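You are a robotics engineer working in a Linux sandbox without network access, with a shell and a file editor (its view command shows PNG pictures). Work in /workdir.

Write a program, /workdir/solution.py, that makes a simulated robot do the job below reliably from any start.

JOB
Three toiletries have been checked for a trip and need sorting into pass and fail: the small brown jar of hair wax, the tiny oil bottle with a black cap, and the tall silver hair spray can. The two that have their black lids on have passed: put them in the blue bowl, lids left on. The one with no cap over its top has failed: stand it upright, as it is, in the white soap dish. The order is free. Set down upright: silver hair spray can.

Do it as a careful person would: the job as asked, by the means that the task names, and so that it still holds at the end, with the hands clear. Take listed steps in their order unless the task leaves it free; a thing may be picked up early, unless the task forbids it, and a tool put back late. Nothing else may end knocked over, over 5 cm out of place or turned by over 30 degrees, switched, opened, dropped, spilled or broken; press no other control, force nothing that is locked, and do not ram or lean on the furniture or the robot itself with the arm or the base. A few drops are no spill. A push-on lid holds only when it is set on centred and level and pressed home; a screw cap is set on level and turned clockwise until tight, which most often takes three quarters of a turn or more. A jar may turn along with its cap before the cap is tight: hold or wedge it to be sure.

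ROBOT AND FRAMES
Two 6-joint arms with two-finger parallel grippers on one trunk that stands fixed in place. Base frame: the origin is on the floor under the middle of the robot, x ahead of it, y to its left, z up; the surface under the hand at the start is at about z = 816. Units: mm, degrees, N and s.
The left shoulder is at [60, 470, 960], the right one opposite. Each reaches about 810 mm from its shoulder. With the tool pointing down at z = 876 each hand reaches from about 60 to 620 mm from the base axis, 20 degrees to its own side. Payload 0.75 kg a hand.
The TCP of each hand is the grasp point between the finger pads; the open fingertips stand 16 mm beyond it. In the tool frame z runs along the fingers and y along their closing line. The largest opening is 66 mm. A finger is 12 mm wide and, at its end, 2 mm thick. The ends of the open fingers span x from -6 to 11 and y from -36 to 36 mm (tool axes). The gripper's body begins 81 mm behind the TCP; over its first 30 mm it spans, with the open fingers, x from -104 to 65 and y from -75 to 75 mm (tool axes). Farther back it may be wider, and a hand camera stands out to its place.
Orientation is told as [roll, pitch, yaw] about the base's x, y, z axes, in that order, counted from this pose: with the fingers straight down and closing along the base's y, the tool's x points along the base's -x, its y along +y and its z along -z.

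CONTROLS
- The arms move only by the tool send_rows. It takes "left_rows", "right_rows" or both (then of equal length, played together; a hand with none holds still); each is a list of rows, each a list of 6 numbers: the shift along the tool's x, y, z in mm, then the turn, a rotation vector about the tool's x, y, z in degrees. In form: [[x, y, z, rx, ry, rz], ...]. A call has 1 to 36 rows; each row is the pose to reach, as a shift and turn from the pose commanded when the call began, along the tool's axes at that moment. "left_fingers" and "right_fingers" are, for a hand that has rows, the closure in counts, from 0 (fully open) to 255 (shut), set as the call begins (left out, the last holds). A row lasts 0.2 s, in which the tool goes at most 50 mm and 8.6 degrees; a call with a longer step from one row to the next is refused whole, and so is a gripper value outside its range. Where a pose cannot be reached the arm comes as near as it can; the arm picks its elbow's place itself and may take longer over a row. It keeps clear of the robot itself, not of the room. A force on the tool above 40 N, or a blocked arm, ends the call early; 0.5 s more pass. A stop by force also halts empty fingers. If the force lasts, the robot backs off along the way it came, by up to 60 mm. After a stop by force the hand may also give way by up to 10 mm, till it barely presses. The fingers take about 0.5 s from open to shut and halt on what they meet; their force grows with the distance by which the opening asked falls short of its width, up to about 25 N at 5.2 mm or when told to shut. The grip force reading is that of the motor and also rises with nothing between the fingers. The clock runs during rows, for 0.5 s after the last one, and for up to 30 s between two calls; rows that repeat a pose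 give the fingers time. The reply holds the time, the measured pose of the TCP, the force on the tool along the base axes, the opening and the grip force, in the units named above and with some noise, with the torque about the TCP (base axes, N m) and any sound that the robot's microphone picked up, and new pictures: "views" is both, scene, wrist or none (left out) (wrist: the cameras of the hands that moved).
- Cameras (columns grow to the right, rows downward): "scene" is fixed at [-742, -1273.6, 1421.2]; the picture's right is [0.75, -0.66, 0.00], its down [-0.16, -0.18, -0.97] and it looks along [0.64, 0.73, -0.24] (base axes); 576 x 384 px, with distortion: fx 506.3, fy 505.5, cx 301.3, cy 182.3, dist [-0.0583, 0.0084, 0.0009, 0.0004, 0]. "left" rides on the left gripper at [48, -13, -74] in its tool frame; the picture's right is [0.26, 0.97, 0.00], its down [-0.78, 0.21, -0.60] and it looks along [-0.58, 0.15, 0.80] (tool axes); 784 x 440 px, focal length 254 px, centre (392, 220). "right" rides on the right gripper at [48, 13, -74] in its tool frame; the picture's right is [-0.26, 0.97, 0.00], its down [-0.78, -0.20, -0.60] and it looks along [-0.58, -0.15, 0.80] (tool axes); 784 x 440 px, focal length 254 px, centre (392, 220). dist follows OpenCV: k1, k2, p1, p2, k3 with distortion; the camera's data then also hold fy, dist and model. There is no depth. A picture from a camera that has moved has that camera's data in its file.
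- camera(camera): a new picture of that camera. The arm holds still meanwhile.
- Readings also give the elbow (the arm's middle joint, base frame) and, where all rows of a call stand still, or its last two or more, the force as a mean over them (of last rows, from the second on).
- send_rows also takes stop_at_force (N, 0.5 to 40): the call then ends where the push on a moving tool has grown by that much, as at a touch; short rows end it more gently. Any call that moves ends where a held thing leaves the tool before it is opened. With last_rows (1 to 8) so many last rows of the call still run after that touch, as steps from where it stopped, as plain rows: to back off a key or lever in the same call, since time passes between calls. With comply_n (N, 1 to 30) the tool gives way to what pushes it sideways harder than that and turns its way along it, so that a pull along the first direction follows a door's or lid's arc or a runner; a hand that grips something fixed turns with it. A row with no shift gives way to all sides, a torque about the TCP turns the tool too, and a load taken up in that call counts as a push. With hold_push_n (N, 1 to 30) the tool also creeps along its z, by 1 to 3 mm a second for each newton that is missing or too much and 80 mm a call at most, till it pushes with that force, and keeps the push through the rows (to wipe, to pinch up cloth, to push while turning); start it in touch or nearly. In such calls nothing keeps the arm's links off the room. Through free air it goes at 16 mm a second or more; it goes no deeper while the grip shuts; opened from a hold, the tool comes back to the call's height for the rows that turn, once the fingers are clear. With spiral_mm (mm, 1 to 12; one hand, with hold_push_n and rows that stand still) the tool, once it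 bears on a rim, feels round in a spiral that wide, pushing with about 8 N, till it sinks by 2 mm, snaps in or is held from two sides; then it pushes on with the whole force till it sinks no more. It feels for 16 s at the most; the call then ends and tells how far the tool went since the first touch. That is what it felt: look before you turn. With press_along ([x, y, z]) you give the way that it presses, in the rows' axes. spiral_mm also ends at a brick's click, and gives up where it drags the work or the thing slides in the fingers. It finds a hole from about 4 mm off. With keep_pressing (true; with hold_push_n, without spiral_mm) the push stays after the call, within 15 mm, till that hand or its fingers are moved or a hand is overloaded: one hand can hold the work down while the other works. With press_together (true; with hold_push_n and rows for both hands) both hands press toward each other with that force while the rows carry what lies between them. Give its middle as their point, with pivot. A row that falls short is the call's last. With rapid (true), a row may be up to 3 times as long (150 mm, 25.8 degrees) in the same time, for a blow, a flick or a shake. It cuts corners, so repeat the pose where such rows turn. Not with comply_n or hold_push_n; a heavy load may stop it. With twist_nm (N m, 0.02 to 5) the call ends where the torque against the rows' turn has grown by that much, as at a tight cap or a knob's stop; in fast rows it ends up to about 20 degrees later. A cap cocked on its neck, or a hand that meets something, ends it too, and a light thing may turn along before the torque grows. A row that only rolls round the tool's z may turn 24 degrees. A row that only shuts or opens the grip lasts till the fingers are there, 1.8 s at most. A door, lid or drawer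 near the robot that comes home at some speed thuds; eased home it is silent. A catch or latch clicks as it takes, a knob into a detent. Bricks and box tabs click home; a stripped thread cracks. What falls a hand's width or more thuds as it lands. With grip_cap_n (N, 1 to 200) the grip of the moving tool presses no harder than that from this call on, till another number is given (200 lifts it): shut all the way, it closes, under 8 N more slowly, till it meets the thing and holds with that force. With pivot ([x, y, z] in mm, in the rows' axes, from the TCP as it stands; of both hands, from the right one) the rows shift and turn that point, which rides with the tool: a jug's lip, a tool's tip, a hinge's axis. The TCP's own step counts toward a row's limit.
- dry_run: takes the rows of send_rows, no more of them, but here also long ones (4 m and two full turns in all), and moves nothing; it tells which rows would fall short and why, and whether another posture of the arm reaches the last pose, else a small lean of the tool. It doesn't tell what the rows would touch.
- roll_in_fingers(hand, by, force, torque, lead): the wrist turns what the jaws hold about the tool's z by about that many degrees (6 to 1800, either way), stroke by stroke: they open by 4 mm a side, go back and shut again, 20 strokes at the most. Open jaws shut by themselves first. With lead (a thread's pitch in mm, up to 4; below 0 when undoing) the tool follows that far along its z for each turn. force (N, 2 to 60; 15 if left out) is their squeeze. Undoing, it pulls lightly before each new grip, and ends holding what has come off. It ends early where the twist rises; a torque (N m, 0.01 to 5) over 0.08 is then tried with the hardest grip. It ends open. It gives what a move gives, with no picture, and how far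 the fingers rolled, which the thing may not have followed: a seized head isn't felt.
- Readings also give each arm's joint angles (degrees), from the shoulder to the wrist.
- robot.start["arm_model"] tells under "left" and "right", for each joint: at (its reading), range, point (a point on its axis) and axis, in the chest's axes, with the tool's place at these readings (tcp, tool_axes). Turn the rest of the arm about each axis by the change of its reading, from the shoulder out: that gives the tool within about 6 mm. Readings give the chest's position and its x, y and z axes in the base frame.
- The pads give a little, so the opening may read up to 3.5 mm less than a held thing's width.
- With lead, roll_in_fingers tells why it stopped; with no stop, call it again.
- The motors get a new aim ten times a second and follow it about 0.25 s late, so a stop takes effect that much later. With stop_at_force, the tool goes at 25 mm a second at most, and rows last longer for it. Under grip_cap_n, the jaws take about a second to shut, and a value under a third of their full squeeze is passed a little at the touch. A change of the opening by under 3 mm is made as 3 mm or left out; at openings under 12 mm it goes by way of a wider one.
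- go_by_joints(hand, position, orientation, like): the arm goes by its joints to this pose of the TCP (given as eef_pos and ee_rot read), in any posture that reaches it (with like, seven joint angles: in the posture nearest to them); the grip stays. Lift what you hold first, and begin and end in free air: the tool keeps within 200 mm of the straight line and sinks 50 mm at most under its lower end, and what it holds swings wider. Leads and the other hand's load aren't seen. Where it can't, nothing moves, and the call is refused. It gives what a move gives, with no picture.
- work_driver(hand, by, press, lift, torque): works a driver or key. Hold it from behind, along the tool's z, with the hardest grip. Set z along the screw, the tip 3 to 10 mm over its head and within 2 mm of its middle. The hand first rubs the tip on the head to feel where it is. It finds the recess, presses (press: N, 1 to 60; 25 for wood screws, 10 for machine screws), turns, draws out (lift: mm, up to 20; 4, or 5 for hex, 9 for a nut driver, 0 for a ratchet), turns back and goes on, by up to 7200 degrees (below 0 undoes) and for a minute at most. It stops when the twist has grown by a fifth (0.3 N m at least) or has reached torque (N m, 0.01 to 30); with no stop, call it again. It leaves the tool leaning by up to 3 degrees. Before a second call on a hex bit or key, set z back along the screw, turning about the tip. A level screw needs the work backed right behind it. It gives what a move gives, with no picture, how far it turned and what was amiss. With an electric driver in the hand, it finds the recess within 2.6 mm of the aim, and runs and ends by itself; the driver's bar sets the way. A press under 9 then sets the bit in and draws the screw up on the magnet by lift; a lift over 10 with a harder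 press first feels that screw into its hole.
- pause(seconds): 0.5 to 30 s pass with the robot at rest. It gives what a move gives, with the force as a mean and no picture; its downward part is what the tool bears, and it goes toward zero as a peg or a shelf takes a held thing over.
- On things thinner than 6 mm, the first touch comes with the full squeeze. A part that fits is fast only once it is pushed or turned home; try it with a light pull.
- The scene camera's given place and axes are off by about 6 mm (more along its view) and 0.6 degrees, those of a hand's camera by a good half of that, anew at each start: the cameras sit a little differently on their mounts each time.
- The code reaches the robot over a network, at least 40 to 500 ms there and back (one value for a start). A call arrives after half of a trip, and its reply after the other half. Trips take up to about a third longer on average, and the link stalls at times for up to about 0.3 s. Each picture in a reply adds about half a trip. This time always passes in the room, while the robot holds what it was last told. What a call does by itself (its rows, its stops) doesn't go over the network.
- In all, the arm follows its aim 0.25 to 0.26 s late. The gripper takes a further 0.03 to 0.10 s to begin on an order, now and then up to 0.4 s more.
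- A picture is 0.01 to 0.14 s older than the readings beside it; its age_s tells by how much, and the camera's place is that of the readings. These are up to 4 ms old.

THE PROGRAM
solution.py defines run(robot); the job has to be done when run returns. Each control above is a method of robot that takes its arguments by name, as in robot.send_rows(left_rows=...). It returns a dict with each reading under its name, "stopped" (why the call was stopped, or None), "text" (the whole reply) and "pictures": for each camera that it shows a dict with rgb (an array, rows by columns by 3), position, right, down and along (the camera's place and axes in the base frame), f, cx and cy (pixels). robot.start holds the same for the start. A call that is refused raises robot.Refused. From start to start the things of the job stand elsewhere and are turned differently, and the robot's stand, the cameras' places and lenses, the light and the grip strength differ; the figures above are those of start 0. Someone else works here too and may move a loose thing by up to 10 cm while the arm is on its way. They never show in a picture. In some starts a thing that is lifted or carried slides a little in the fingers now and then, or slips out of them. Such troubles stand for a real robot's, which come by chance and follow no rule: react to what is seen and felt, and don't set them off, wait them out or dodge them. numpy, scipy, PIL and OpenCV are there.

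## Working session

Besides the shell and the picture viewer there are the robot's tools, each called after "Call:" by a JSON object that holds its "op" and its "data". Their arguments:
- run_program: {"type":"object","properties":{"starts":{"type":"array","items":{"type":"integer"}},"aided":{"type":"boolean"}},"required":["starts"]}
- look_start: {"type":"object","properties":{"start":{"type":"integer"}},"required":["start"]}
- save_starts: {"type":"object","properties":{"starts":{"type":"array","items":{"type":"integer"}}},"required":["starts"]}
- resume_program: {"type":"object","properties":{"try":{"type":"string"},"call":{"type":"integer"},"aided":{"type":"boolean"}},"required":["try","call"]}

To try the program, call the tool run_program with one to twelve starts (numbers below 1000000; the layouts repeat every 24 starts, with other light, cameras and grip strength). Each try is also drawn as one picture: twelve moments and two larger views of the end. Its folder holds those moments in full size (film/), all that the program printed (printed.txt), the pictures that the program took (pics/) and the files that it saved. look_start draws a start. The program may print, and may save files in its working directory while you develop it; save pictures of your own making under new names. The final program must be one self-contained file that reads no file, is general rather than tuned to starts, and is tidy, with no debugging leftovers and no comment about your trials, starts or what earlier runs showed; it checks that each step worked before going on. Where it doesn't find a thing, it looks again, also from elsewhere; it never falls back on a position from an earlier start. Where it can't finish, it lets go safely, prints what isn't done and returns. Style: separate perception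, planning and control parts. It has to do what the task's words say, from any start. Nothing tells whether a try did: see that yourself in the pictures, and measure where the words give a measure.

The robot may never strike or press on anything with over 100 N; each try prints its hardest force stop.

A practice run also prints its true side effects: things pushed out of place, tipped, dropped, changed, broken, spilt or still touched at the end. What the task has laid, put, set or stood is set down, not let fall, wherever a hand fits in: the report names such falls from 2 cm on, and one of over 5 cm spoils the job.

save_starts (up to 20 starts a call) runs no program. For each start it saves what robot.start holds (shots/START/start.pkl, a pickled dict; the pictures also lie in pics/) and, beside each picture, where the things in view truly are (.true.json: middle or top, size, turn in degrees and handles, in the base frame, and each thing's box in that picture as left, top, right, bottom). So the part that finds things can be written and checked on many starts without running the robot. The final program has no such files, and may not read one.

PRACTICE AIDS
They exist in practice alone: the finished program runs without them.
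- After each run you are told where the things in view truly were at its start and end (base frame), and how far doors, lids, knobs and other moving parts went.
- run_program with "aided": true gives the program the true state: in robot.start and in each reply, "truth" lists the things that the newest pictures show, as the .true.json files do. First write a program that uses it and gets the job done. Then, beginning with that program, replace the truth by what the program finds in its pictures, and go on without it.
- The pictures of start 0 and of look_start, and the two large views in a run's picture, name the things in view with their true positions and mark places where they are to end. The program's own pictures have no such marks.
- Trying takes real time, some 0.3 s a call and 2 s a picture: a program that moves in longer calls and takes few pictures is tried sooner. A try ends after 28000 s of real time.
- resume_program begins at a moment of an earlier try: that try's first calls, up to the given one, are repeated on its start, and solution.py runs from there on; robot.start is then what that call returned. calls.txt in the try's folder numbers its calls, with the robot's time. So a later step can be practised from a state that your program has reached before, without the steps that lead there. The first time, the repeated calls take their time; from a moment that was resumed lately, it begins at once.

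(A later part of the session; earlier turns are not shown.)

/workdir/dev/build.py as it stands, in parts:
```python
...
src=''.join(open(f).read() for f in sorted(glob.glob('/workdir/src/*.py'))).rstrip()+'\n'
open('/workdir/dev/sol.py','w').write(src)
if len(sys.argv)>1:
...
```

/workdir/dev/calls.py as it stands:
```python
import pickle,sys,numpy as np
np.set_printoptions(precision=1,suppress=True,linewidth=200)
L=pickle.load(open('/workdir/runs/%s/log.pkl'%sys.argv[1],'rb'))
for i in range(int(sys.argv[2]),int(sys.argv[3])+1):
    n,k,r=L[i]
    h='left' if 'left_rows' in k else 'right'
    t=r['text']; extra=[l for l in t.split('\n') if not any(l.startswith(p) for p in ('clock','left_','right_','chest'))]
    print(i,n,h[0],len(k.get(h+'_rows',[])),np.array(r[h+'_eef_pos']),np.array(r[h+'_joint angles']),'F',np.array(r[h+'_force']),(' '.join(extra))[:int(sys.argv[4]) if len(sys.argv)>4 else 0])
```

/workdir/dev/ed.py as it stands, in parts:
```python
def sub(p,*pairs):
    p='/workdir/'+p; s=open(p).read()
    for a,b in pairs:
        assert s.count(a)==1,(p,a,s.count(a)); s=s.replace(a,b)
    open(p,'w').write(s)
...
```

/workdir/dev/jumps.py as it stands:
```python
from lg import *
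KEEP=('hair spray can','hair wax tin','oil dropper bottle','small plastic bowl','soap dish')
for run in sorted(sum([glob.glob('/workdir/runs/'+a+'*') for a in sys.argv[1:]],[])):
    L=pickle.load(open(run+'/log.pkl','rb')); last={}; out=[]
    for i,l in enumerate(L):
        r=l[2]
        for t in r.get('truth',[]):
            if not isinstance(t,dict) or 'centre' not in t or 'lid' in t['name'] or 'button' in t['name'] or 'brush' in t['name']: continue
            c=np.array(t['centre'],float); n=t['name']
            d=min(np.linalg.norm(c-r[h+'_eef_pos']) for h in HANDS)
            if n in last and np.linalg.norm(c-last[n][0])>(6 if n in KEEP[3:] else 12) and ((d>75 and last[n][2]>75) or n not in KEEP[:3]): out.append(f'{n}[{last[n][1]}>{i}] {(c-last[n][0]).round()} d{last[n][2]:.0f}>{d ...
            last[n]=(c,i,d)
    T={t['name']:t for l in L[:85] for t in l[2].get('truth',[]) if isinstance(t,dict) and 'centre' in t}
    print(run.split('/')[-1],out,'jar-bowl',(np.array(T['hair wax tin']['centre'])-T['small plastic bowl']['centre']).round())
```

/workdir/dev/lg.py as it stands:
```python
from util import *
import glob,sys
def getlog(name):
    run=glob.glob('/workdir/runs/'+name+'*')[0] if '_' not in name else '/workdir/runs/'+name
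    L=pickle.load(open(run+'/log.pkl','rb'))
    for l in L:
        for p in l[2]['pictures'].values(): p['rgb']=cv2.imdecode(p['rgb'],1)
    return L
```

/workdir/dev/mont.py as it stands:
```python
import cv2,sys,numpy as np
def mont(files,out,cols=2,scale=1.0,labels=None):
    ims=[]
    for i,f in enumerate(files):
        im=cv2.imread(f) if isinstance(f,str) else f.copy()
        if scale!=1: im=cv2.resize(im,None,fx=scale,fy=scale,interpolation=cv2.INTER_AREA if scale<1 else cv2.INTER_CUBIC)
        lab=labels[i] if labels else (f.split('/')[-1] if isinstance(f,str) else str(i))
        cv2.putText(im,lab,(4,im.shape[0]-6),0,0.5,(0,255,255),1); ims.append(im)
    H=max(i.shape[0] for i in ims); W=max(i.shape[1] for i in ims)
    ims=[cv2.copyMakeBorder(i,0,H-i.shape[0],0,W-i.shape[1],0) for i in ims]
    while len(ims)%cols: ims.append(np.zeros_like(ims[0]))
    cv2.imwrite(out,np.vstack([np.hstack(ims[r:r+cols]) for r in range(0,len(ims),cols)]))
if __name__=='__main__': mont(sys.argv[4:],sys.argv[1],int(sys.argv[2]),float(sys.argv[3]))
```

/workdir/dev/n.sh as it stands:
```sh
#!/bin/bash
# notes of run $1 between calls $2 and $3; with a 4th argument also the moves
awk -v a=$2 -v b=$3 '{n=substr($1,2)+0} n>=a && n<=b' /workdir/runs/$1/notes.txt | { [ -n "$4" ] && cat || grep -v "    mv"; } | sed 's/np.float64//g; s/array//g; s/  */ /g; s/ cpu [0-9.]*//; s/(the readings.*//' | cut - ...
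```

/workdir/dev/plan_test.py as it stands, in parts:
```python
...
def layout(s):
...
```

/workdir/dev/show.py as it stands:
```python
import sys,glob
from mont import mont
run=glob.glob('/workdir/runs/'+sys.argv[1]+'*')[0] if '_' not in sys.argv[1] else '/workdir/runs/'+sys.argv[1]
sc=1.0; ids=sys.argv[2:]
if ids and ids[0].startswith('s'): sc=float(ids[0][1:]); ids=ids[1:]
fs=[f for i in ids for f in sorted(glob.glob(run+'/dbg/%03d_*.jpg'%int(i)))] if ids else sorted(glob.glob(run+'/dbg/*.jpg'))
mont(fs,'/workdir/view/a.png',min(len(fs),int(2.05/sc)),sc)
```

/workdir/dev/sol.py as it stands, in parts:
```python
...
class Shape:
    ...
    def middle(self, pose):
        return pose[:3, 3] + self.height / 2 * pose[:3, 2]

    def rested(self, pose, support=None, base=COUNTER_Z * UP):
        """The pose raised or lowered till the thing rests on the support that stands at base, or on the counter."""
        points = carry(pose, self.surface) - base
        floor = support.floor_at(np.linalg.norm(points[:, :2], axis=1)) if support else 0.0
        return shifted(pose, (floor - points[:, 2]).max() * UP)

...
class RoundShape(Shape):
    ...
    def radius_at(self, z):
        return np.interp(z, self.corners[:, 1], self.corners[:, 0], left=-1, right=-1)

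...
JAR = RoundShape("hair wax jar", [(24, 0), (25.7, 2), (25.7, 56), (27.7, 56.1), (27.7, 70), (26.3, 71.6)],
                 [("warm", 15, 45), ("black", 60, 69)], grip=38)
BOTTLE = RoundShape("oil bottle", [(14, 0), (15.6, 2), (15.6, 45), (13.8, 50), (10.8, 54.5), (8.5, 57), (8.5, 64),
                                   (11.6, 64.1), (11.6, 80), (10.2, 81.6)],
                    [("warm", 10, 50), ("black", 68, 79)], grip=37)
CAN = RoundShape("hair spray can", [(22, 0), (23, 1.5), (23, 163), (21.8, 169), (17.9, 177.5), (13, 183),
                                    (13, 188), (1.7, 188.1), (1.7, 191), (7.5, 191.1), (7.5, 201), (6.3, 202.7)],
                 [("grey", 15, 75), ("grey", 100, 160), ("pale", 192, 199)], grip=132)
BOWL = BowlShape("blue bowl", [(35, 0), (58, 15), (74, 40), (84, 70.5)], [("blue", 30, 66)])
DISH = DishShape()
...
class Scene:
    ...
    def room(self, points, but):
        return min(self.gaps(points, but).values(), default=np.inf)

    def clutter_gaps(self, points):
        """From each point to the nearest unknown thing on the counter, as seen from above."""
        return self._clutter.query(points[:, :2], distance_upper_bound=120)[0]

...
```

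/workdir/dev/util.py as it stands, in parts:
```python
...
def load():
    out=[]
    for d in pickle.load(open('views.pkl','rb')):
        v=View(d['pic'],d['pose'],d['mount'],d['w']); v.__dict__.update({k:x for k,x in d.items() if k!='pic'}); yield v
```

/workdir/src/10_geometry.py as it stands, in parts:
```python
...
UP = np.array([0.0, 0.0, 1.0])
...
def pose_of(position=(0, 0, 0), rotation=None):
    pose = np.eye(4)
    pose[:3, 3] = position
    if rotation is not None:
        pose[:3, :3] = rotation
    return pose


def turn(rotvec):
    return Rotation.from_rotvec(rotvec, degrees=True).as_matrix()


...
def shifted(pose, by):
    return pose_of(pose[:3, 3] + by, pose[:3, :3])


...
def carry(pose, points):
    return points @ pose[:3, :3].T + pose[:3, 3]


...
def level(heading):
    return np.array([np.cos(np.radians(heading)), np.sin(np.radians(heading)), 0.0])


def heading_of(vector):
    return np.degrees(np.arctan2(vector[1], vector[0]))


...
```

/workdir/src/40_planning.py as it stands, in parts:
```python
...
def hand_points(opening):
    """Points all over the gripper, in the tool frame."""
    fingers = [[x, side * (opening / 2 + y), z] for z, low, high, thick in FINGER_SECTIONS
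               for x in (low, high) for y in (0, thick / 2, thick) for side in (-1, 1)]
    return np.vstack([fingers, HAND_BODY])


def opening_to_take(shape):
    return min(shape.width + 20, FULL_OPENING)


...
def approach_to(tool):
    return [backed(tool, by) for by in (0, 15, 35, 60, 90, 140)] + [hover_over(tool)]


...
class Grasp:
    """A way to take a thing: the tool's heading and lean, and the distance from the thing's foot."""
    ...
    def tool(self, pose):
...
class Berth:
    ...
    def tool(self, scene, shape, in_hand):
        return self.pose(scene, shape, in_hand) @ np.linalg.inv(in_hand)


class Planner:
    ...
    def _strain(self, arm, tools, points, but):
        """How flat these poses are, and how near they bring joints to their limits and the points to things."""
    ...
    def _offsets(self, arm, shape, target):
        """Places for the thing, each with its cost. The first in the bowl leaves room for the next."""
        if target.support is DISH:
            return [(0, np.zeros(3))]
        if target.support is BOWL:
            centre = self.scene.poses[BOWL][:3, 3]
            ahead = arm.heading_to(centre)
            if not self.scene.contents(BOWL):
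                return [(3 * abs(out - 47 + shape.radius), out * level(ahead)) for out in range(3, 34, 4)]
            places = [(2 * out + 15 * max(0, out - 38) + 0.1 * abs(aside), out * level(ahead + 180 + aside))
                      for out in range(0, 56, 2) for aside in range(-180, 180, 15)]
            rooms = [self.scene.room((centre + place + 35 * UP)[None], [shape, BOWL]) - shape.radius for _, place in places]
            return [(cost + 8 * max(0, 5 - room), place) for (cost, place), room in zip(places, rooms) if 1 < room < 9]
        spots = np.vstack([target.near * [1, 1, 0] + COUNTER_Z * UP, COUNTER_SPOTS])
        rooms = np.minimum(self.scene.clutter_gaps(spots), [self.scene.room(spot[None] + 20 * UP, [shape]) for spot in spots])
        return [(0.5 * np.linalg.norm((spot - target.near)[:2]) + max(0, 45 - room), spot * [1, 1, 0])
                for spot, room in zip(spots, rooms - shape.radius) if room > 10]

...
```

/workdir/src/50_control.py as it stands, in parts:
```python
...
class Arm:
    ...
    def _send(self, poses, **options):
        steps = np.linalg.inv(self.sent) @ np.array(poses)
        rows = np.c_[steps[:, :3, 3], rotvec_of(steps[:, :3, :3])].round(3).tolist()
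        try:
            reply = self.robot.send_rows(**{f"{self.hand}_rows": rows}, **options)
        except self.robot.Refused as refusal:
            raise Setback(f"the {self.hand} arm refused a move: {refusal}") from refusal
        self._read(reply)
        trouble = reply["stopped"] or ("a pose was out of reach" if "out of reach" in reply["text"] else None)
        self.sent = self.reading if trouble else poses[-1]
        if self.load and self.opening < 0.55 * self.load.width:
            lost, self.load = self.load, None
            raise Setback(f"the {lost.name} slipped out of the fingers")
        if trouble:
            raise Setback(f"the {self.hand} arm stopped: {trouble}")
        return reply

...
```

```bash
cd /workdir; dev/n.sh 011_start19 35 100 x | grep -v "mv . lower" | head -60; echo; dev/n.sh 011_start3 80 125 x | grep -v "mv . lower" | head -50
```

```text
[41 91s] look [] held [4.7 0.3 0.2] tilt 1.9
[41 91s] RELEASE right
[43 98s] mv r release [ 369 -224 963] miss [-1.2 0.6 -6.3] dz 6.4 w 66.0 Fz -9.5
[43 98s] INSPECT jar
[44 101s] mv r go [ 366 -241 1102] miss [-2. 3. 3.9] dz -3.7 w 66.0 Fz -11.6
[45 102s] look ['jar', 'bowl'] jar [ 381 -212 819] t4 0.94 e[ 7 -6]; bowl [ 368 -222 816] t0 0.88 e[ 3 -8]
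[45 102s] PICK right bot h62 L12 z37
[46 114s] mv r go [ 308 -11 1067] miss [-0.7 -1.3 -6.2] dz 6.3 w 66.0 Fz 10.1
[48 116s] look ['bot'] bot [330 35 809] t0 0.89 e[ 5 -5]
[49 119s] mv r pick [320 16 959] miss [ 2.4 -0.9 4.6] dz -5.0 w 51.0 Fz 6.8
[50 120s] look ['bot'] bot [330 34 812] t0 0.89 e[ 5 -6]
[51 122s] mv r pick [325 24 917] miss [-1.5 0.2 -1.9] dz 2.1 w 51.0 Fz 3.4
[52 123s] look ['bot'] bot [330 32 814] t0 0.89 e[ 5 -8]
[53 127s] mv r pick [331 34 852] miss [3.1 0.5 3.4] dz -4.0 w 51.0 Fz 1.2
[55 130s] mv r pick [335 39 870] miss [-6.1 -0. -7. ] dz 8.1 w 30.9 Fz -10.1
[56 131s] look [] held [ 8.2 -0. 2.5] tilt 0.2
[56 131s] APPROACH right ('bowl', None, False)
[56 131s] berth 14 (([-29.6, -23.8, 0. ]), 39, 0)
[57 137s] mv r go [ 282 -133 942] miss [ 0.2 -0.4 1.6] dz -1.6 w 16.0 Fz -10.2
[57 137s] SETBACK the oil bottle slipped out of the fingers
[57 137s] RECOVER
[59 141s] mv r withdraw [ 259 -152 1084] miss [-1.8 0.5 2.6] dz -2.1 w 65.6 Fz -9.3
[59 141s] INSPECT jar
[60 144s] mv r go [ 364 -241 1102] miss [1. 2.3 1.8] dz -1.9 w 65.6 Fz -10.4
[61 145s] look ['jar', 'bowl'] jar [ 383 -211 821] t5 0.95 e[ 8 -5]; bot? [329 28 822] t0 0.00 e[-14 140]; bowl [ 371 -221 816] t0 0.88 e[ 6 -7]
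[61 145s] FIND bot
[62 149s] mv r go [ 295 -420 1135] miss [ 2.4 1.4 -1.4] dz 1.4 w 65.6 Fz 8.0
[63 154s] mv l go [ 325 59 1102] miss [ 0.9 6.1 -5.3] dz 5.3 w 66.0 Fz 12.6
[64 155s] look ['bot'] bot [ 304 -135 836] t89 0.59 e[-4 -2]
[64 155s] RECOVER
[64 155s] INSPECT jar
[65 166s] mv l go [ 295 420 1135] miss [-0.4 -1.9 0.5] dz -0.5 w 66.0 Fz 7.1
[66 169s] mv r go [ 366 -240 1102] miss [-0.6 -4.4 0.9] dz -0.8 w 65.6 Fz 9.2
[67 170s] look ['jar', 'bowl'] jar [ 383 -211 821] t5 0.95 e[ 8 -5]; bot? [ 304 -135 836] t89 0.15 e[-4 -2]; bowl [ 371 -220 814] t0 0.88 e[ 6 -6]
[67 170s] FIND bot
[68 173s] mv r go [ 327 -148 1102] miss [-1.7 -1.5 2.8] dz -2.7 w 65.6 Fz -9.9
[69 174s] look ['bot'] bot [ 312 -138 830] t90 0.56 e[ 5 -6]
[69 174s] RECOVER
[69 174s] INSPECT jar
[70 183s] mv r go [ 365 -241 1102] miss [ 1. 0.7 -2.4] dz 2.3 w 65.6 Fz 9.4
[71 184s] look ['jar', 'bowl'] jar [ 381 -212 823] t5 0.95 e[ 6 -6]; bot? [ 312 -138 830] t90 0.14 e[ 5 -6]; bowl [ 369 -222 818] t0 0.88 e[ 4 -8]
[71 184s] FIND bot
[72 187s] mv r go [ 334 -153 1102] miss [-3.1 0.5 1.6] dz -1.4 w 65.6 Fz -11.1
[73 188s] look ['bot'] bot [ 310 -138 824] t89 0.55 e[ 3 -7]
[73 188s] RECOVER
[73 188s] INSPECT jar
[74 191s] mv r go [ 365 -240 1102] miss [ 2.8 -0.5 -1.8] dz 1.6 w 65.6 Fz 8.7
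[75 192s] look ['jar', 'bowl'] jar [ 382 -213 819] t4 0.95 e[ 7 -6]; bot? [ 310 -138 824] t89 0.14 e[ 3 -7]; bowl [ 369 -221 816] t0 0.88 e[ 4 -8]
[75 192s] PICK left can h-31 L12 z132
[76 196s] mv r go [ 295 -420 1135] miss [2.3 2.3 1. ] dz -1.0 w 65.6 Fz 9.1
[77 200s] mv l go [ 419 250 1088] miss [-1.5 3.7 -0.3] dz 0.6 w 66.0 Fz 7.0
[78 201s] look ['can'] can [447 239 814] t0 0.88 e[0 0]
[79 202s] mv l pick [ 424 253 1084] miss [-0.6 0.4 1.4] dz -1.2 w 66.0 Fz -6.4
[80 203s] look ['can'] can [445 240 815] t0 0.88 e[-1 1]
[81 205s] mv l pick [ 431 248 1040] miss [-1. -0.3 0.9] dz -0.6 w 66.0 Fz 6.2
[82 206s] look ['can'] can [444 240 816] t0 0.88 e[-3 1]
[83 211s] mv l pick [446 239 948] miss [ 0.8 0.4 -0.7] dz 0.5 w 66.0 Fz 5.7
[85 214s] mv l pick [447 238 961] miss [-1. 0.5 -5. ] dz 5.1 w 45.6 Fz -11.4
[86 214s] look [] held [ 4.5 -0. -0.8] tilt 0.6
[86 214s] APPROACH left ('dish', None, False)

[80 156s] look ['jar', 'bowl'] jar [349 -75 816] t4 0.90 e[17 -7]; bowl [340 -89 814] t0 0.85 e[ 16 -10]
[80 156s] PICK right bot h69 L24 z37
[81 173s] mv r go [ 276 81 1067] miss [-2.5 0.8 -3.8] dz 4.5 w 66.0 Fz 9.3
[83 175s] look ['bot'] bot [304 150 816] t0 0.73 e[ 14 -11]
[84 178s] mv r pick [288 109 959] miss [1.1 1.1 2. ] dz -2.3 w 51.0 Fz 4.3
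[85 179s] look ['bot'] bot [308 153 813] t0 0.87 e[18 -8]
[86 181s] mv r pick [299 129 913] miss [2.9 2. 2.1] dz -3.2 w 51.0 Fz -3.8
[87 182s] look ['bot'] bot [307 153 814] t0 0.87 e[17 -8]
[88 184s] mv r settle [299 132 909] miss [ 0.5 1.1 -0.2] dz 0.0 w 51.0 Fz -2.5
[89 186s] mv r pick [308 155 852] miss [-0.5 -0.4 -0. ] dz 0.2 w 51.0 Fz -1.4
[91 189s] mv r pick [308 156 866] miss [-1.1 0.6 -1.7] dz 2.0 w 30.4 Fz -2.0
[92 190s] look [] held [ 7.5 -0.2 9.1] tilt 0.8
[92 190s] APPROACH right ('bowl', None, False)
[92 190s] berth 10 (([-20.1, -27.4, 0. ]), 54, 0)
[93 193s] STOP stopped in row 8 (right hand): the force on the tool passed its limit at 40 N 
[93 193s] mv r go [234 -25 948] miss [141.1 3. -97.1] dz 33.1 w 18.0 Fz -5.2
[93 193s] SETBACK the right arm stopped: stopped in row 8 (right hand): the force on the tool passed its limit at 40 N 
[93 193s] RECOVER
[93 193s] SET_ASIDE right
[94 194s] look [] held [22.1 -0.8 44.7] tilt 11.8
[94 194s] PUT right (None, ([296.9, 126.3, 868.5]), np.False_)
[94 194s] berth 63 (([320., 40., 0.]), 63, 0)
[95 197s] mv r go [325 52 922] miss [-1.3 -1.4 -2.8] dz 3.0 w 18.0 Fz -11.3
[96 198s] look [] held [22.7 -0.7 43.1] tilt 0.5
[97 200s] look [] held [23. -0.6 42.6] tilt 0.7
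[104 208s] look [] held [22.9 -0.6 42.6] tilt 0.3
[104 208s] RELEASE right
[106 214s] mv r release [318 36 996] miss [1.3 0.3 7.3] dz -7.4 w 44.9 Fz -10.8
[108 218s] mv r withdraw [ 304 10 1140] miss [-18.3 1. -11.2] dz 14.7 w 66.0 Fz -6.9
[108 218s] INSPECT jar
[109 221s] mv r go [ 338 -111 1102] miss [0. 0.1 6. ] dz -5.9 w 66.0 Fz 13.3
[110 222s] look ['jar', 'bowl'] jar [348 -74 817] t5 0.90 e[17 -7]; bowl [339 -89 814] t0 0.86 e[ 15 -10]
[110 222s] PICK right bot h78 L12 z37
[111 236s] mv r go [ 312 0 1067] miss [ 0. -0.3 -2.9] dz 2.9 w 66.0 Fz 12.5
[113 238s] look ['bot'] bot [321 39 819] t0 0.55 e[ 15 -13]
[114 241s] mv r pick [316 18 969] miss [ 1.1 -0.6 5.6] dz -5.7 w 50.8 Fz 7.3
[115 242s] look ['bot'] bot [325 46 810] t0 0.66 e[19 -6]
[116 244s] mv r pick [322 34 914] miss [ 0.7 -0.4 2. ] dz -2.1 w 50.8 Fz -1.1
[117 245s] look ['bot'] bot [324 42 815] t0 0.66 e[ 17 -10]
[118 246s] mv r settle [321 31 914] miss [-0.3 -0.5 -4.7] dz 4.6 w 50.8 Fz 1.1
[119 249s] mv r pick [324 44 853] miss [ 0.5 -0.6 5.1] dz -5.1 w 50.8 Fz 3.9
[120 250s] mv r settle [324 44 853] miss [4.7 1.6 3.2] dz -4.1 w 50.8 Fz -0.1
[121 251s] mv r settle [324 44 853] miss [-1.1 -1.5 -2.6] dz 2.8 w 50.8 Fz -0.8
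[123 254s] mv r pick [322 44 864] miss [-2.4 -0.2 -7. ] dz 7.3 w 31.0 Fz -9.6
[124 255s] look [] held [ 1.4 -0.3 -2.6] tilt 0.6
[124 255s] APPROACH right ('bowl', None, False)
[124 255s] berth 31 (([-21.3, -29. , 0. ]), 54, 0)
[125 260s] mv r go [286 4 934] miss [-0.2 2. 0.6] dz -0.6 w 31.0 Fz -9.1
```

View /workdir/runs/011_start19/film.png

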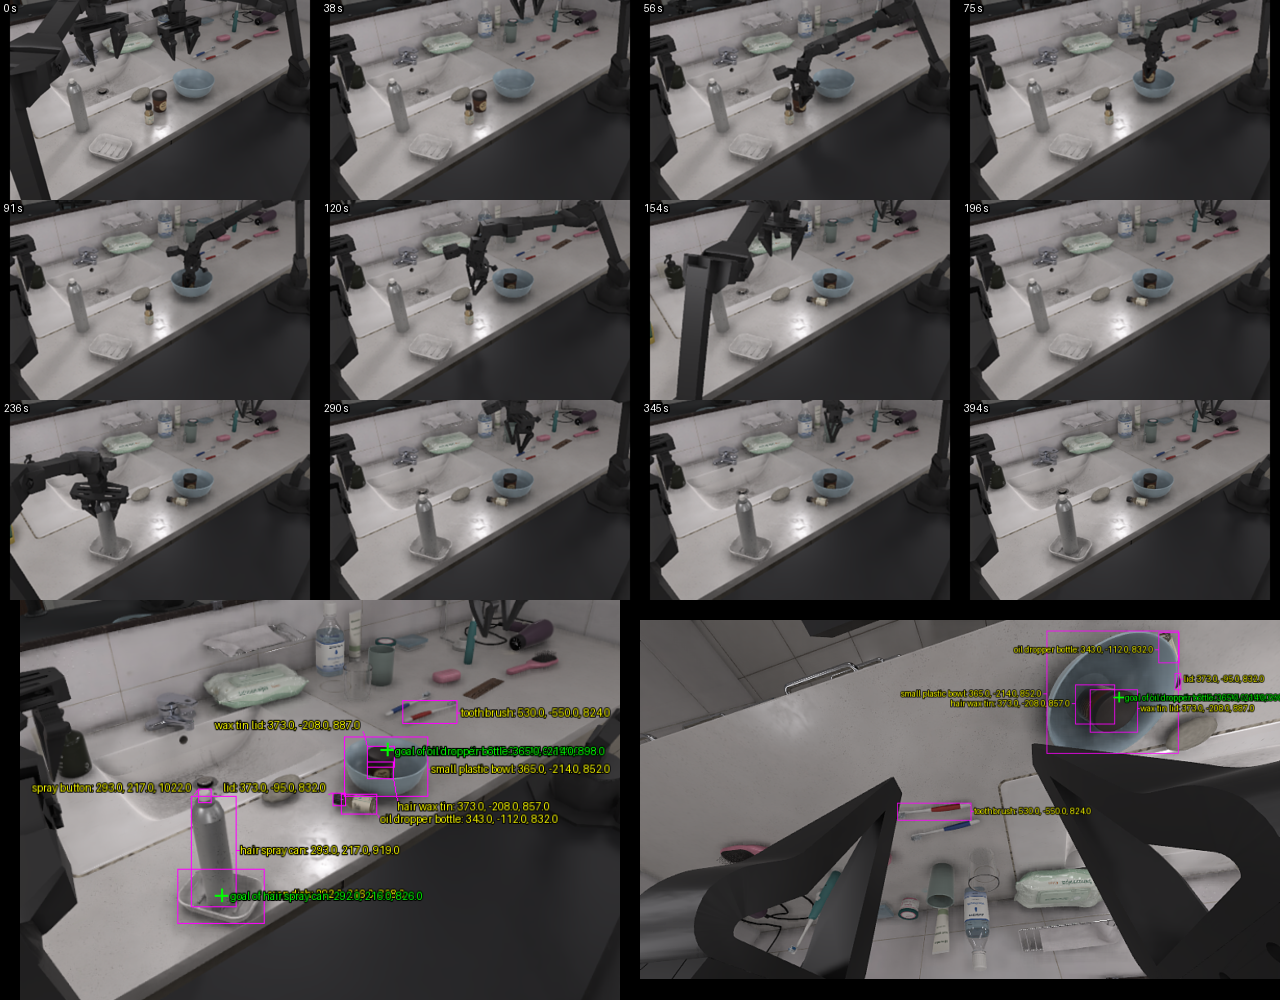

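```bash
cd /workdir; python3 dev/calls.py 011_start3 91 95 300 | cut -c1-420 | sed 's/right joints allow.*of: \[[^]]*\]//'; python3 dev/calls.py 011_start19 55 58 300 | cut -c1-420| sed 's/right joints allow.*of: \[[^]]*\]//'; cat dev/tr.py; python3 dev/tr.py 011_start3 bot right 89 96;  python3 dev/tr.py 011_start19 bot right 53 60; python3 dev/show.py 011_start3 s0.8 92 94 96 104
```

```text
91 move<_move r 3 [290.2 165.8 863.7] [70.4 66.2  0.  19.8 -1.2 70.9  1. ] F [ -8.8 -23.5  -2. ] 
92 shoot<look r 1 [290.1 165.8 864. ] [70.5 66.2  0.  19.7 -1.2 71.   1. ] F [ -7.2 -22.2  -2. ] 
93 move<_move r 21 [280.9 140.3 915.1] [70.5 51.1  0.  39.5 -1.4 66.4  1.4] F [-11.4 -32.6  -5.2]  stops so far: 1, the hardest at 40 N stopped in row 8 (right hand): the force on the tool passed its limit at 40 N (the readings are from after the stop); the commanded pose is now the measured one
94 shoot<look r 1 [281.1 140.8 915.4] [70.5 51.7  0.  38.3 -1.4 67.3  1.3] F [-12.2 -32.8  -5.4]  stops so far: 1, the hardest at 40 N
95 move<_move r 11 [308.2  62.7 920.1] [65.3 43.8  0.  49.8 -1.  75.6  1.6] F [ -3.4  -6.  -11.3]  stops so far: 1, the hardest at 40 N
55 move<_move r 3 [325.4  49.8 864. ] [63.6 43.3  0.  62.1 -2.  61.6  2.7] F [ -1.6  -1.6 -10.1] 
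56 shoot<look r 1 [325.7  49.9 864.8] [63.6 43.2  0.  62.  -2.  61.7  2.7] F [-1.  -1.8 -9.9] 
57 move<_move r 20 [ 276.3 -118.6  945.3] [ 61.1   6.1   0.  105.9  -6.8  55.7  24.8] F [ -1.2   0.  -10.2] 
58 grip<withdraw r 3 [ 276.6 -118.4  947.9] [ 61.1   5.8   0.  105.8  -6.8  55.8  24.8] F [ 1.8  4.3 -5.5] 
from lg import *
L=getlog(sys.argv[1]); key={'can':('hair spray can','spray button'),'jar':('hair wax tin','wax tin lid'),'bot':('oil dropper bottle','lid'),'dish':('soap dish',),'bowl':('small plastic bowl',)}[sys.argv[2]]; h=sys.argv[3]
for i in range(int(sys.argv[4]),min(len(L),int(sys.argv[5])+1)):
    r=L[i][2]; T=[t for n in key for t in r.get('truth',[]) if t['name']==n and 'centre' in t]
    print(i,L[i][0],r['clock'],r[h+'_eef_pos'],r[h+'_ee_rot'],'F',r[h+'_force'],'w',r[h+'_gripper_width'],'|',*[(t['centre'],t.get('tilt'),t.get('foot_top_z',[None])[0]) for t in T])
89 move<_move 186.2 [289.6, 165.6, 851.6] [-0.7, -23.4, 69.7] F [-11.7, -33.0, -1.4] w 51.0 | ([290.0, 161.0, 856.0], 0, 816.0) ([290.0, 161.0, 890.0], 0, 881.0)
90 grip<pick 187.7 [289.7, 166.3, 851.7] [-0.7, -23.2, 69.7] F [4.0, 8.7, 6.1] w 30.4 | ([290.0, 161.0, 856.0], 0, 816.0) ([290.0, 161.0, 890.0], 0, 881.0)
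91 move<_move 188.9 [290.2, 165.8, 863.7] [-0.8, -23.2, 69.7] F [-8.8, -23.5, -2.0] w 30.4 | ([290.0, 162.0, 856.0], 0, 816.0) ([290.0, 162.0, 891.0], 0, 882.0)
92 shoot<look 189.8 [290.1, 165.8, 864.0] [-0.8, -23.1, 69.7] F [-7.2, -22.2, -2.0] w 30.1 | ([290.0, 162.0, 857.0], 0, 816.0) ([290.0, 162.0, 891.0], 0, 882.0)
93 move<_move 192.8 [280.9, 140.3, 915.1] [-0.9, -23.1, 69.5] F [-11.4, -32.6, -5.2] w 18.0 | ([281.0, 135.0, 871.0], 13, 827.0) ([278.0, 128.0, 905.0], 13, 892.0)
94 shoot<look 193.6 [281.1, 140.8, 915.4] [-1.0, -22.8, 69.7] F [-12.2, -32.8, -5.4] w 18.0 | ([281.0, 135.0, 872.0], 13, 828.0) ([278.0, 128.0, 905.0], 13, 893.0)
95 move<_move 197.2 [308.2, 62.7, 920.1] [-0.7, -10.9, 63.9] F [-3.4, -6.0, -11.3] w 18.0 | ([303.0, 49.0, 878.0], 1, 837.0) ([302.0, 49.0, 912.0], 1, 903.0)
96 shoot<look 198.0 [308.4, 62.9, 920.7] [-0.7, -10.9, 63.9] F [-3.0, -5.9, -8.8] w 18.0 | ([303.0, 49.0, 879.0], 1, 838.0) ([302.0, 49.0, 913.0], 1, 904.0)
53 move<_move 126.9 [325.9, 51.5, 858.0] [-1.4, -13.6, 61.8] F [-9.7, -19.3, 1.2] w 51.0 | ([325.0, 40.0, 856.0], 0, 816.0) ([325.0, 40.0, 890.0], 0, 881.0)
54 grip<pick 128.4 [327.5, 53.9, 858.2] [-1.3, -14.4, 61.8] F [-0.1, 1.4, 3.0] w 30.9 | ([326.0, 41.0, 856.0], 0, 816.0) ([326.0, 41.0, 891.0], 0, 881.0)
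55 move<_move 129.8 [325.4, 49.8, 864.0] [-1.4, -13.2, 61.8] F [-1.6, -1.6, -10.1] w 30.9 | ([324.0, 37.0, 862.0], 1, 822.0) ([324.0, 37.0, 897.0], 1, 887.0)
56 shoot<look 130.8 [325.7, 49.9, 864.8] [-1.4, -13.2, 61.7] F [-1.0, -1.8, -9.9] w 30.9 | ([324.0, 37.0, 863.0], 1, 823.0) ([324.0, 37.0, 897.0], 1, 888.0)
57 move<_move 136.6 [276.3, -118.6, 945.3] [-0.7, -13.7, 39.5] F [-1.2, 0.0, -10.2] w 16.0 | ([266.0, -134.0, 904.0], 5, 863.0) ([264.0, -136.0, 939.0], 5, 929.0)
58 grip<withdraw 138.3 [276.6, -118.4, 947.9] [-0.6, -14.0, 39.5] F [1.8, 4.3, -5.5] w 65.6 | ([343.0, -112.0, 832.0], 90, 813.0) ([372.0, -94.0, 832.0], 90, 818.0)
59 move<_move 141.4 [252.7, -141.0, 1086.9] [-0.3, -14.5, 38.8] F [1.1, 1.3, -9.3] w 65.6 | ([343.0, -112.0, 832.0], 90, 812.0) ([373.0, -95.0, 832.0], 90, 818.0)
60 move<_move 144.0 [361.1, -231.7, 1103.9] [-1.3, -5.6, 38.1] F [-13.6, -8.7, -10.4] w 65.6 | ([343.0, -112.0, 832.0], 90, 812.0) ([373.0, -95.0, 832.0], 90, 818.0)
```

View /workdir/view/a.png

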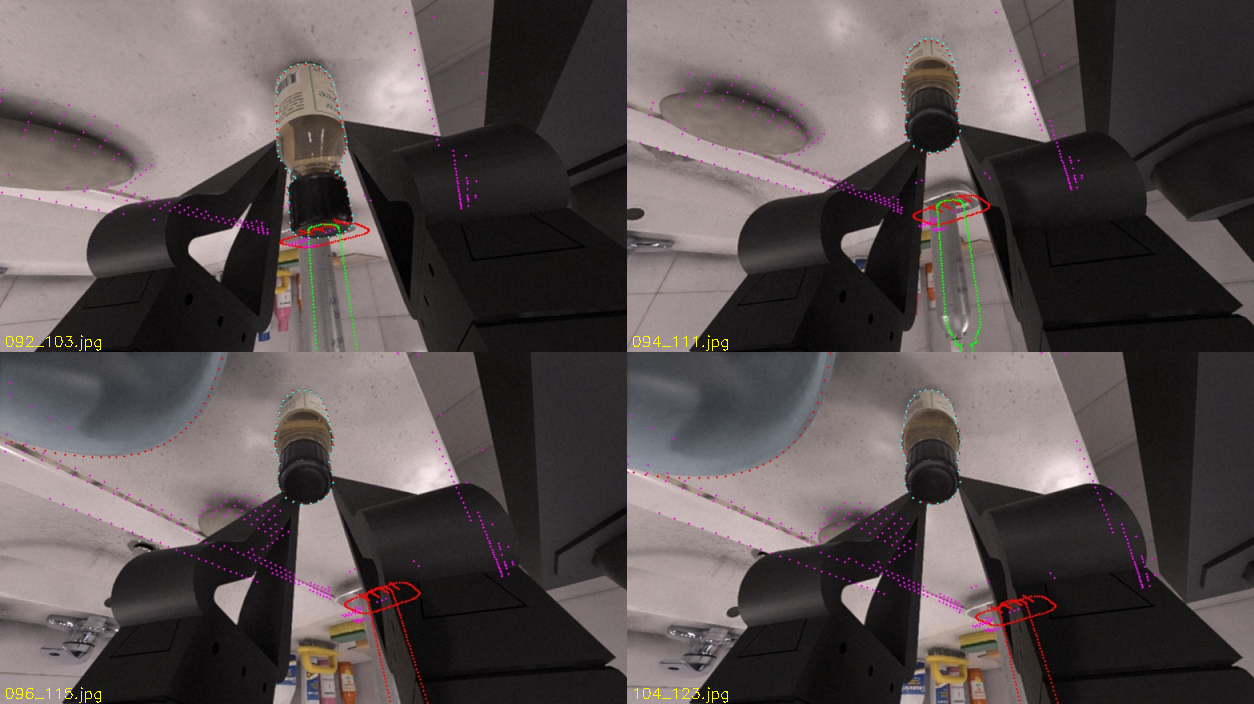

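```bash
cd /workdir; cat dev/plan_fall.py; cat dev/slides.py; python3 dev/slides.py 011 2>&1 | cut -c1-200 | head -20;  python3 dev/jumps.py 011 2>&1 | cut -c1-200 | head
```

```text
from plan_test import *
sh={'can':CAN,'jar':JAR,'bot':BOTTLE}[sys.argv[1]]
for k in range(int(sys.argv[2]),int(sys.argv[3])):
    rng=np.random.default_rng(k); job=layout(k%24); P=job.scene.poses
    if sh is not CAN: P[CAN]=shifted(P[DISH],10*UP)
    if sh is BOTTLE: P[JAR]=shifted(P[BOWL],[10,8,7])
    a,b=P[sh][:3,3],P[GOALS[sh]][:3,3]
    while 1:
        h=rng.uniform(0,360); foot=a+rng.uniform(0,.8)*(b-a)*[1,1,0]+np.r_[rng.normal(0,25,2),0]+sh.radius*level(h)
        Q=sh.rested(pose_of(foot,turn(h*UP)@turn([0,90,0]))); S=carry(Q,sh.surface); m=sh.middle(Q)
        if job.scene.room(S,[sh])>0 and job.scene.clutter_gaps(S).min()>5 and 260<m[0]<480: break
    P[sh]=Q; o,ok=chain(job,sh)
    print(k,m[:2].astype(int),'h%.0f'%((h-job.arms[0 if m[1]>0 else 1].heading_to(m)+180)%360-180),'' if ok else 'FAIL',' | '.join(o),flush=True)
from lg import *
for run in sorted(sum([glob.glob('/workdir/runs/'+a+'*') for a in sys.argv[1:]],[])):
    L=pickle.load(open(run+'/log.pkl','rb')); out=[]
    for h in HANDS:
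        prev=None
        for i,l in enumerate(L):
            r=l[2]; w=r[h+'_gripper_width']
            closed=l[1].get(h+'_fingers')
            if closed is not None and closed<250:
                if prev: out.append((prev[3],f'{h[0]}:{prev[4]}@{prev[3]} {r["clock"]-prev[5]:.0f}s F{prev[6]} '+' '.join(ev)))
                prev=None
            if closed==255 and w>20:
                T=readpose(r,h); c=[t for t in r['truth'] if t['name'] in('hair spray can','hair wax tin','oil dropper bottle')]
                if not c: continue
                t=min(c,key=lambda t:np.linalg.norm(t['centre']-T[:3,3])); prev=[t['name'],carry(np.linalg.inv(T),np.array(t['centre'])),w,i,t['name'][-3:],r['clock'],r[h+'_grip_force']]; ev=[]
            elif prev:
                t=[t for t in r['truth'] if t['name']==prev[0]]
                if t:
                    p=carry(np.linalg.inv(readpose(r,h)),np.array(t[0]['centre']))
                    if np.linalg.norm(p-prev[1])>3.2: ev.append(f'[{i} +{r["clock"]-prev[5]:.0f}s {np.round(p-prev[1]).astype(int)} w{w}]')
                    prev[1]=p
    print(run.split('/')[-1]); [print('   ',o[1]) for o in sorted(out)]
011_start10
    l:can@19 28s F32.8 [24 +11s [-1 -3  0] w45.3]
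    r:tin@51 36s F33.6 
    r:tle@87 38s F33.2 
011_start12
    l:can@20 29s F24.8 
    r:tin@52 36s F24.9 
    r:tle@90 41s F25.3 
011_start14
    l:can@20 27s F29.0 
    r:tin@52 37s F28.7 
    r:tle@91 37s F29.1 
011_start19
    r:tin@19 38s F20.4 [22 +7s [-1 -4  1] w51.3]
    r:tle@54 10s F21.0 [57 +8s [15  0 37] w16.0]
    l:can@84 30s F20.8 
011_start3
    l:can@22 28s F19.7 [27 +10s [-1  4  0] w45.5]
    r:tin@56 34s F19.7 [63 +15s [1 0 5] w51.3] [69 +23s [2 0 6] w51.3]
    r:tle@90 22s F19.5 [91 +1s [ 4  1 12] w30.4] [93 +5s [16  0 34] w18.0]
011_start10 ['small plastic bowl[73>74] [-4. -3. -4.] d21>25'] jar-bowl [7. 7. 5.]
011_start12 ['small plastic bowl[76>77] [-4. -3. -4.] d23>26'] jar-bowl [10.  8.  5.]
011_start14 ['small plastic bowl[111>112] [-4. -4.  5.] d36>29'] jar-bowl [7. 9. 5.]
011_start19 [] jar-bowl [8. 6. 5.]
011_start3 [] jar-bowl [6. 9. 5.]
011_start9 [] jar-bowl [8. 7. 5.]
```

```bash
cd /workdir; cat > /tmp/e.py <<'E'
import sys; sys.path.insert(0,'/workdir/dev')
from ed import *
sub('src/40_planning.py',('abs(out - 47 + shape.radius), out * level(ahead)) for out in range(3, 34, 4)]','abs(out - 42 + shape.radius), out * level(ahead)) for out in range(2, 34, 4)]'))
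sub('src/50_control.py',('self.opening < 0.55 * self.load.width','self.opening < 8'))
E
python3 /tmp/e.py; python3 dev/build.py; cd dev; cat > cover.py <<'E'
from plan_test import *
def cases(sh,n):
    for k in range(n):
        rng=np.random.default_rng(k); job=layout(k%24); P=job.scene.poses
        P[CAN]=shifted(P[DISH],10*UP)
        if sh is BOTTLE: P[JAR]=shifted(P[BOWL],[8,7,7])
        B=P[BOWL][:3,3]
        while 1:
            h=rng.uniform(0,360); a=rng.uniform(20,200); mid=B+rng.uniform(70,150)*level(a)
            Q=sh.rested(pose_of(mid-sh.height/2*level(h),turn(h*UP)@turn([0,90,0]))); S=carry(Q,sh.surface); m=sh.middle(Q)
            L=carry(np.linalg.inv(P[BOWL]),S); r=np.hypot(L[:,0],L[:,1])
            if (r-BOWL.radius_at(L[:,2].clip(0,70))).min()>0 and job.scene.room(S,[sh,BOWL])>0 and job.scene.clutter_gaps(S).min()>5 and 250<m[0]<480: break
        P[sh]=Q; yield k,job,np.linalg.norm((m-B)[:2]),(h-a+180)%360-180
def feas(job,sh,heights,leans,op):
    P=job.scene.poses[sh]; pts=hand_points(op)
    return any(job.planner._strain(arm,approach_to(Grasp(heading_of(P[:3,2])+b,l,h).tool(P)),pts,[sh])<np.inf for arm in job.arms[::-1] for b in (0,180) for l in leans for h in heights)
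if __name__=='__main__':
    sh={'jar':JAR,'bot':BOTTLE}[sys.argv[1]]; res=[]
    for k,job,d,ang in cases(sh,40):
        o=opening_to_take(sh); hs=(12,29,42) if sh is BOTTLE else (12,30,46,64)
        r=[feas(job,sh,[sh.grip-8],range(-42,43,6),o)]
        r.append(r[-1] or feas(job,sh,hs,range(-54,55,6),o)); r.append(r[-1] or feas(job,sh,hs+(72,)*(sh is BOTTLE),range(-54,55,6),sh.width+10))
        res.append(r)
        if not r[0]: print(k,int(d),int(ang),np.array(r,int),end='; ')
    print(np.mean(res,0)*100)
E
(python3 cover.py jar > /tmp/c1.txt &); python3 cover.py bot; sleep 15; cat /tmp/c1.txt
```

```text
0 113 67 [0 0 1]; 1 103 -94 [0 0 0]; 3 128 123 [0 0 0]; 6 99 111 [0 0 0]; 7 92 93 [0 0 0]; 8 95 -79 [0 0 0]; 11 118 -63 [0 0 0]; 12 85 -100 [0 0 0]; 15 97 82 [0 0 0]; 16 77 106 [0 0 0]; 17 114 -104 [0 1 1]; 18 108 108 [0 1 1]; 19 127 -54 [0 0 1]; 20 107 82 [0 0 0]; 23 80 114 [0 0 0]; 25 85 112 [0 0 0]; 26 113 90 [0 0 1]; 27 84 -112 [0 0 0]; 29 111 -93 [0 0 1]; 30 101 77 [0 0 1]; 31 123 -67 [0 0 0]; 32 100 -65 [0 0 1]; 38 127 109 [0 0 0]; [42.5 47.5 62.5]
0 113 67 [0 1 1]; 1 103 -94 [0 0 0]; 3 128 123 [0 0 0]; 7 107 -99 [0 0 0]; 9 118 -118 [0 1 1]; 10 136 -73 [0 1 1]; 11 118 -63 [0 0 0]; 15 97 82 [0 0 0]; 17 114 -104 [0 0 0]; 18 108 108 [0 0 0]; 19 127 -54 [0 1 1]; 20 107 82 [0 0 0]; 26 113 90 [0 0 0]; 29 111 -93 [0 0 0]; 30 101 77 [0 0 0]; 31 123 -67 [0 0 0]; 32 113 88 [0 0 0]; 38 127 109 [0 0 0]; [55. 65. 65.]
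```

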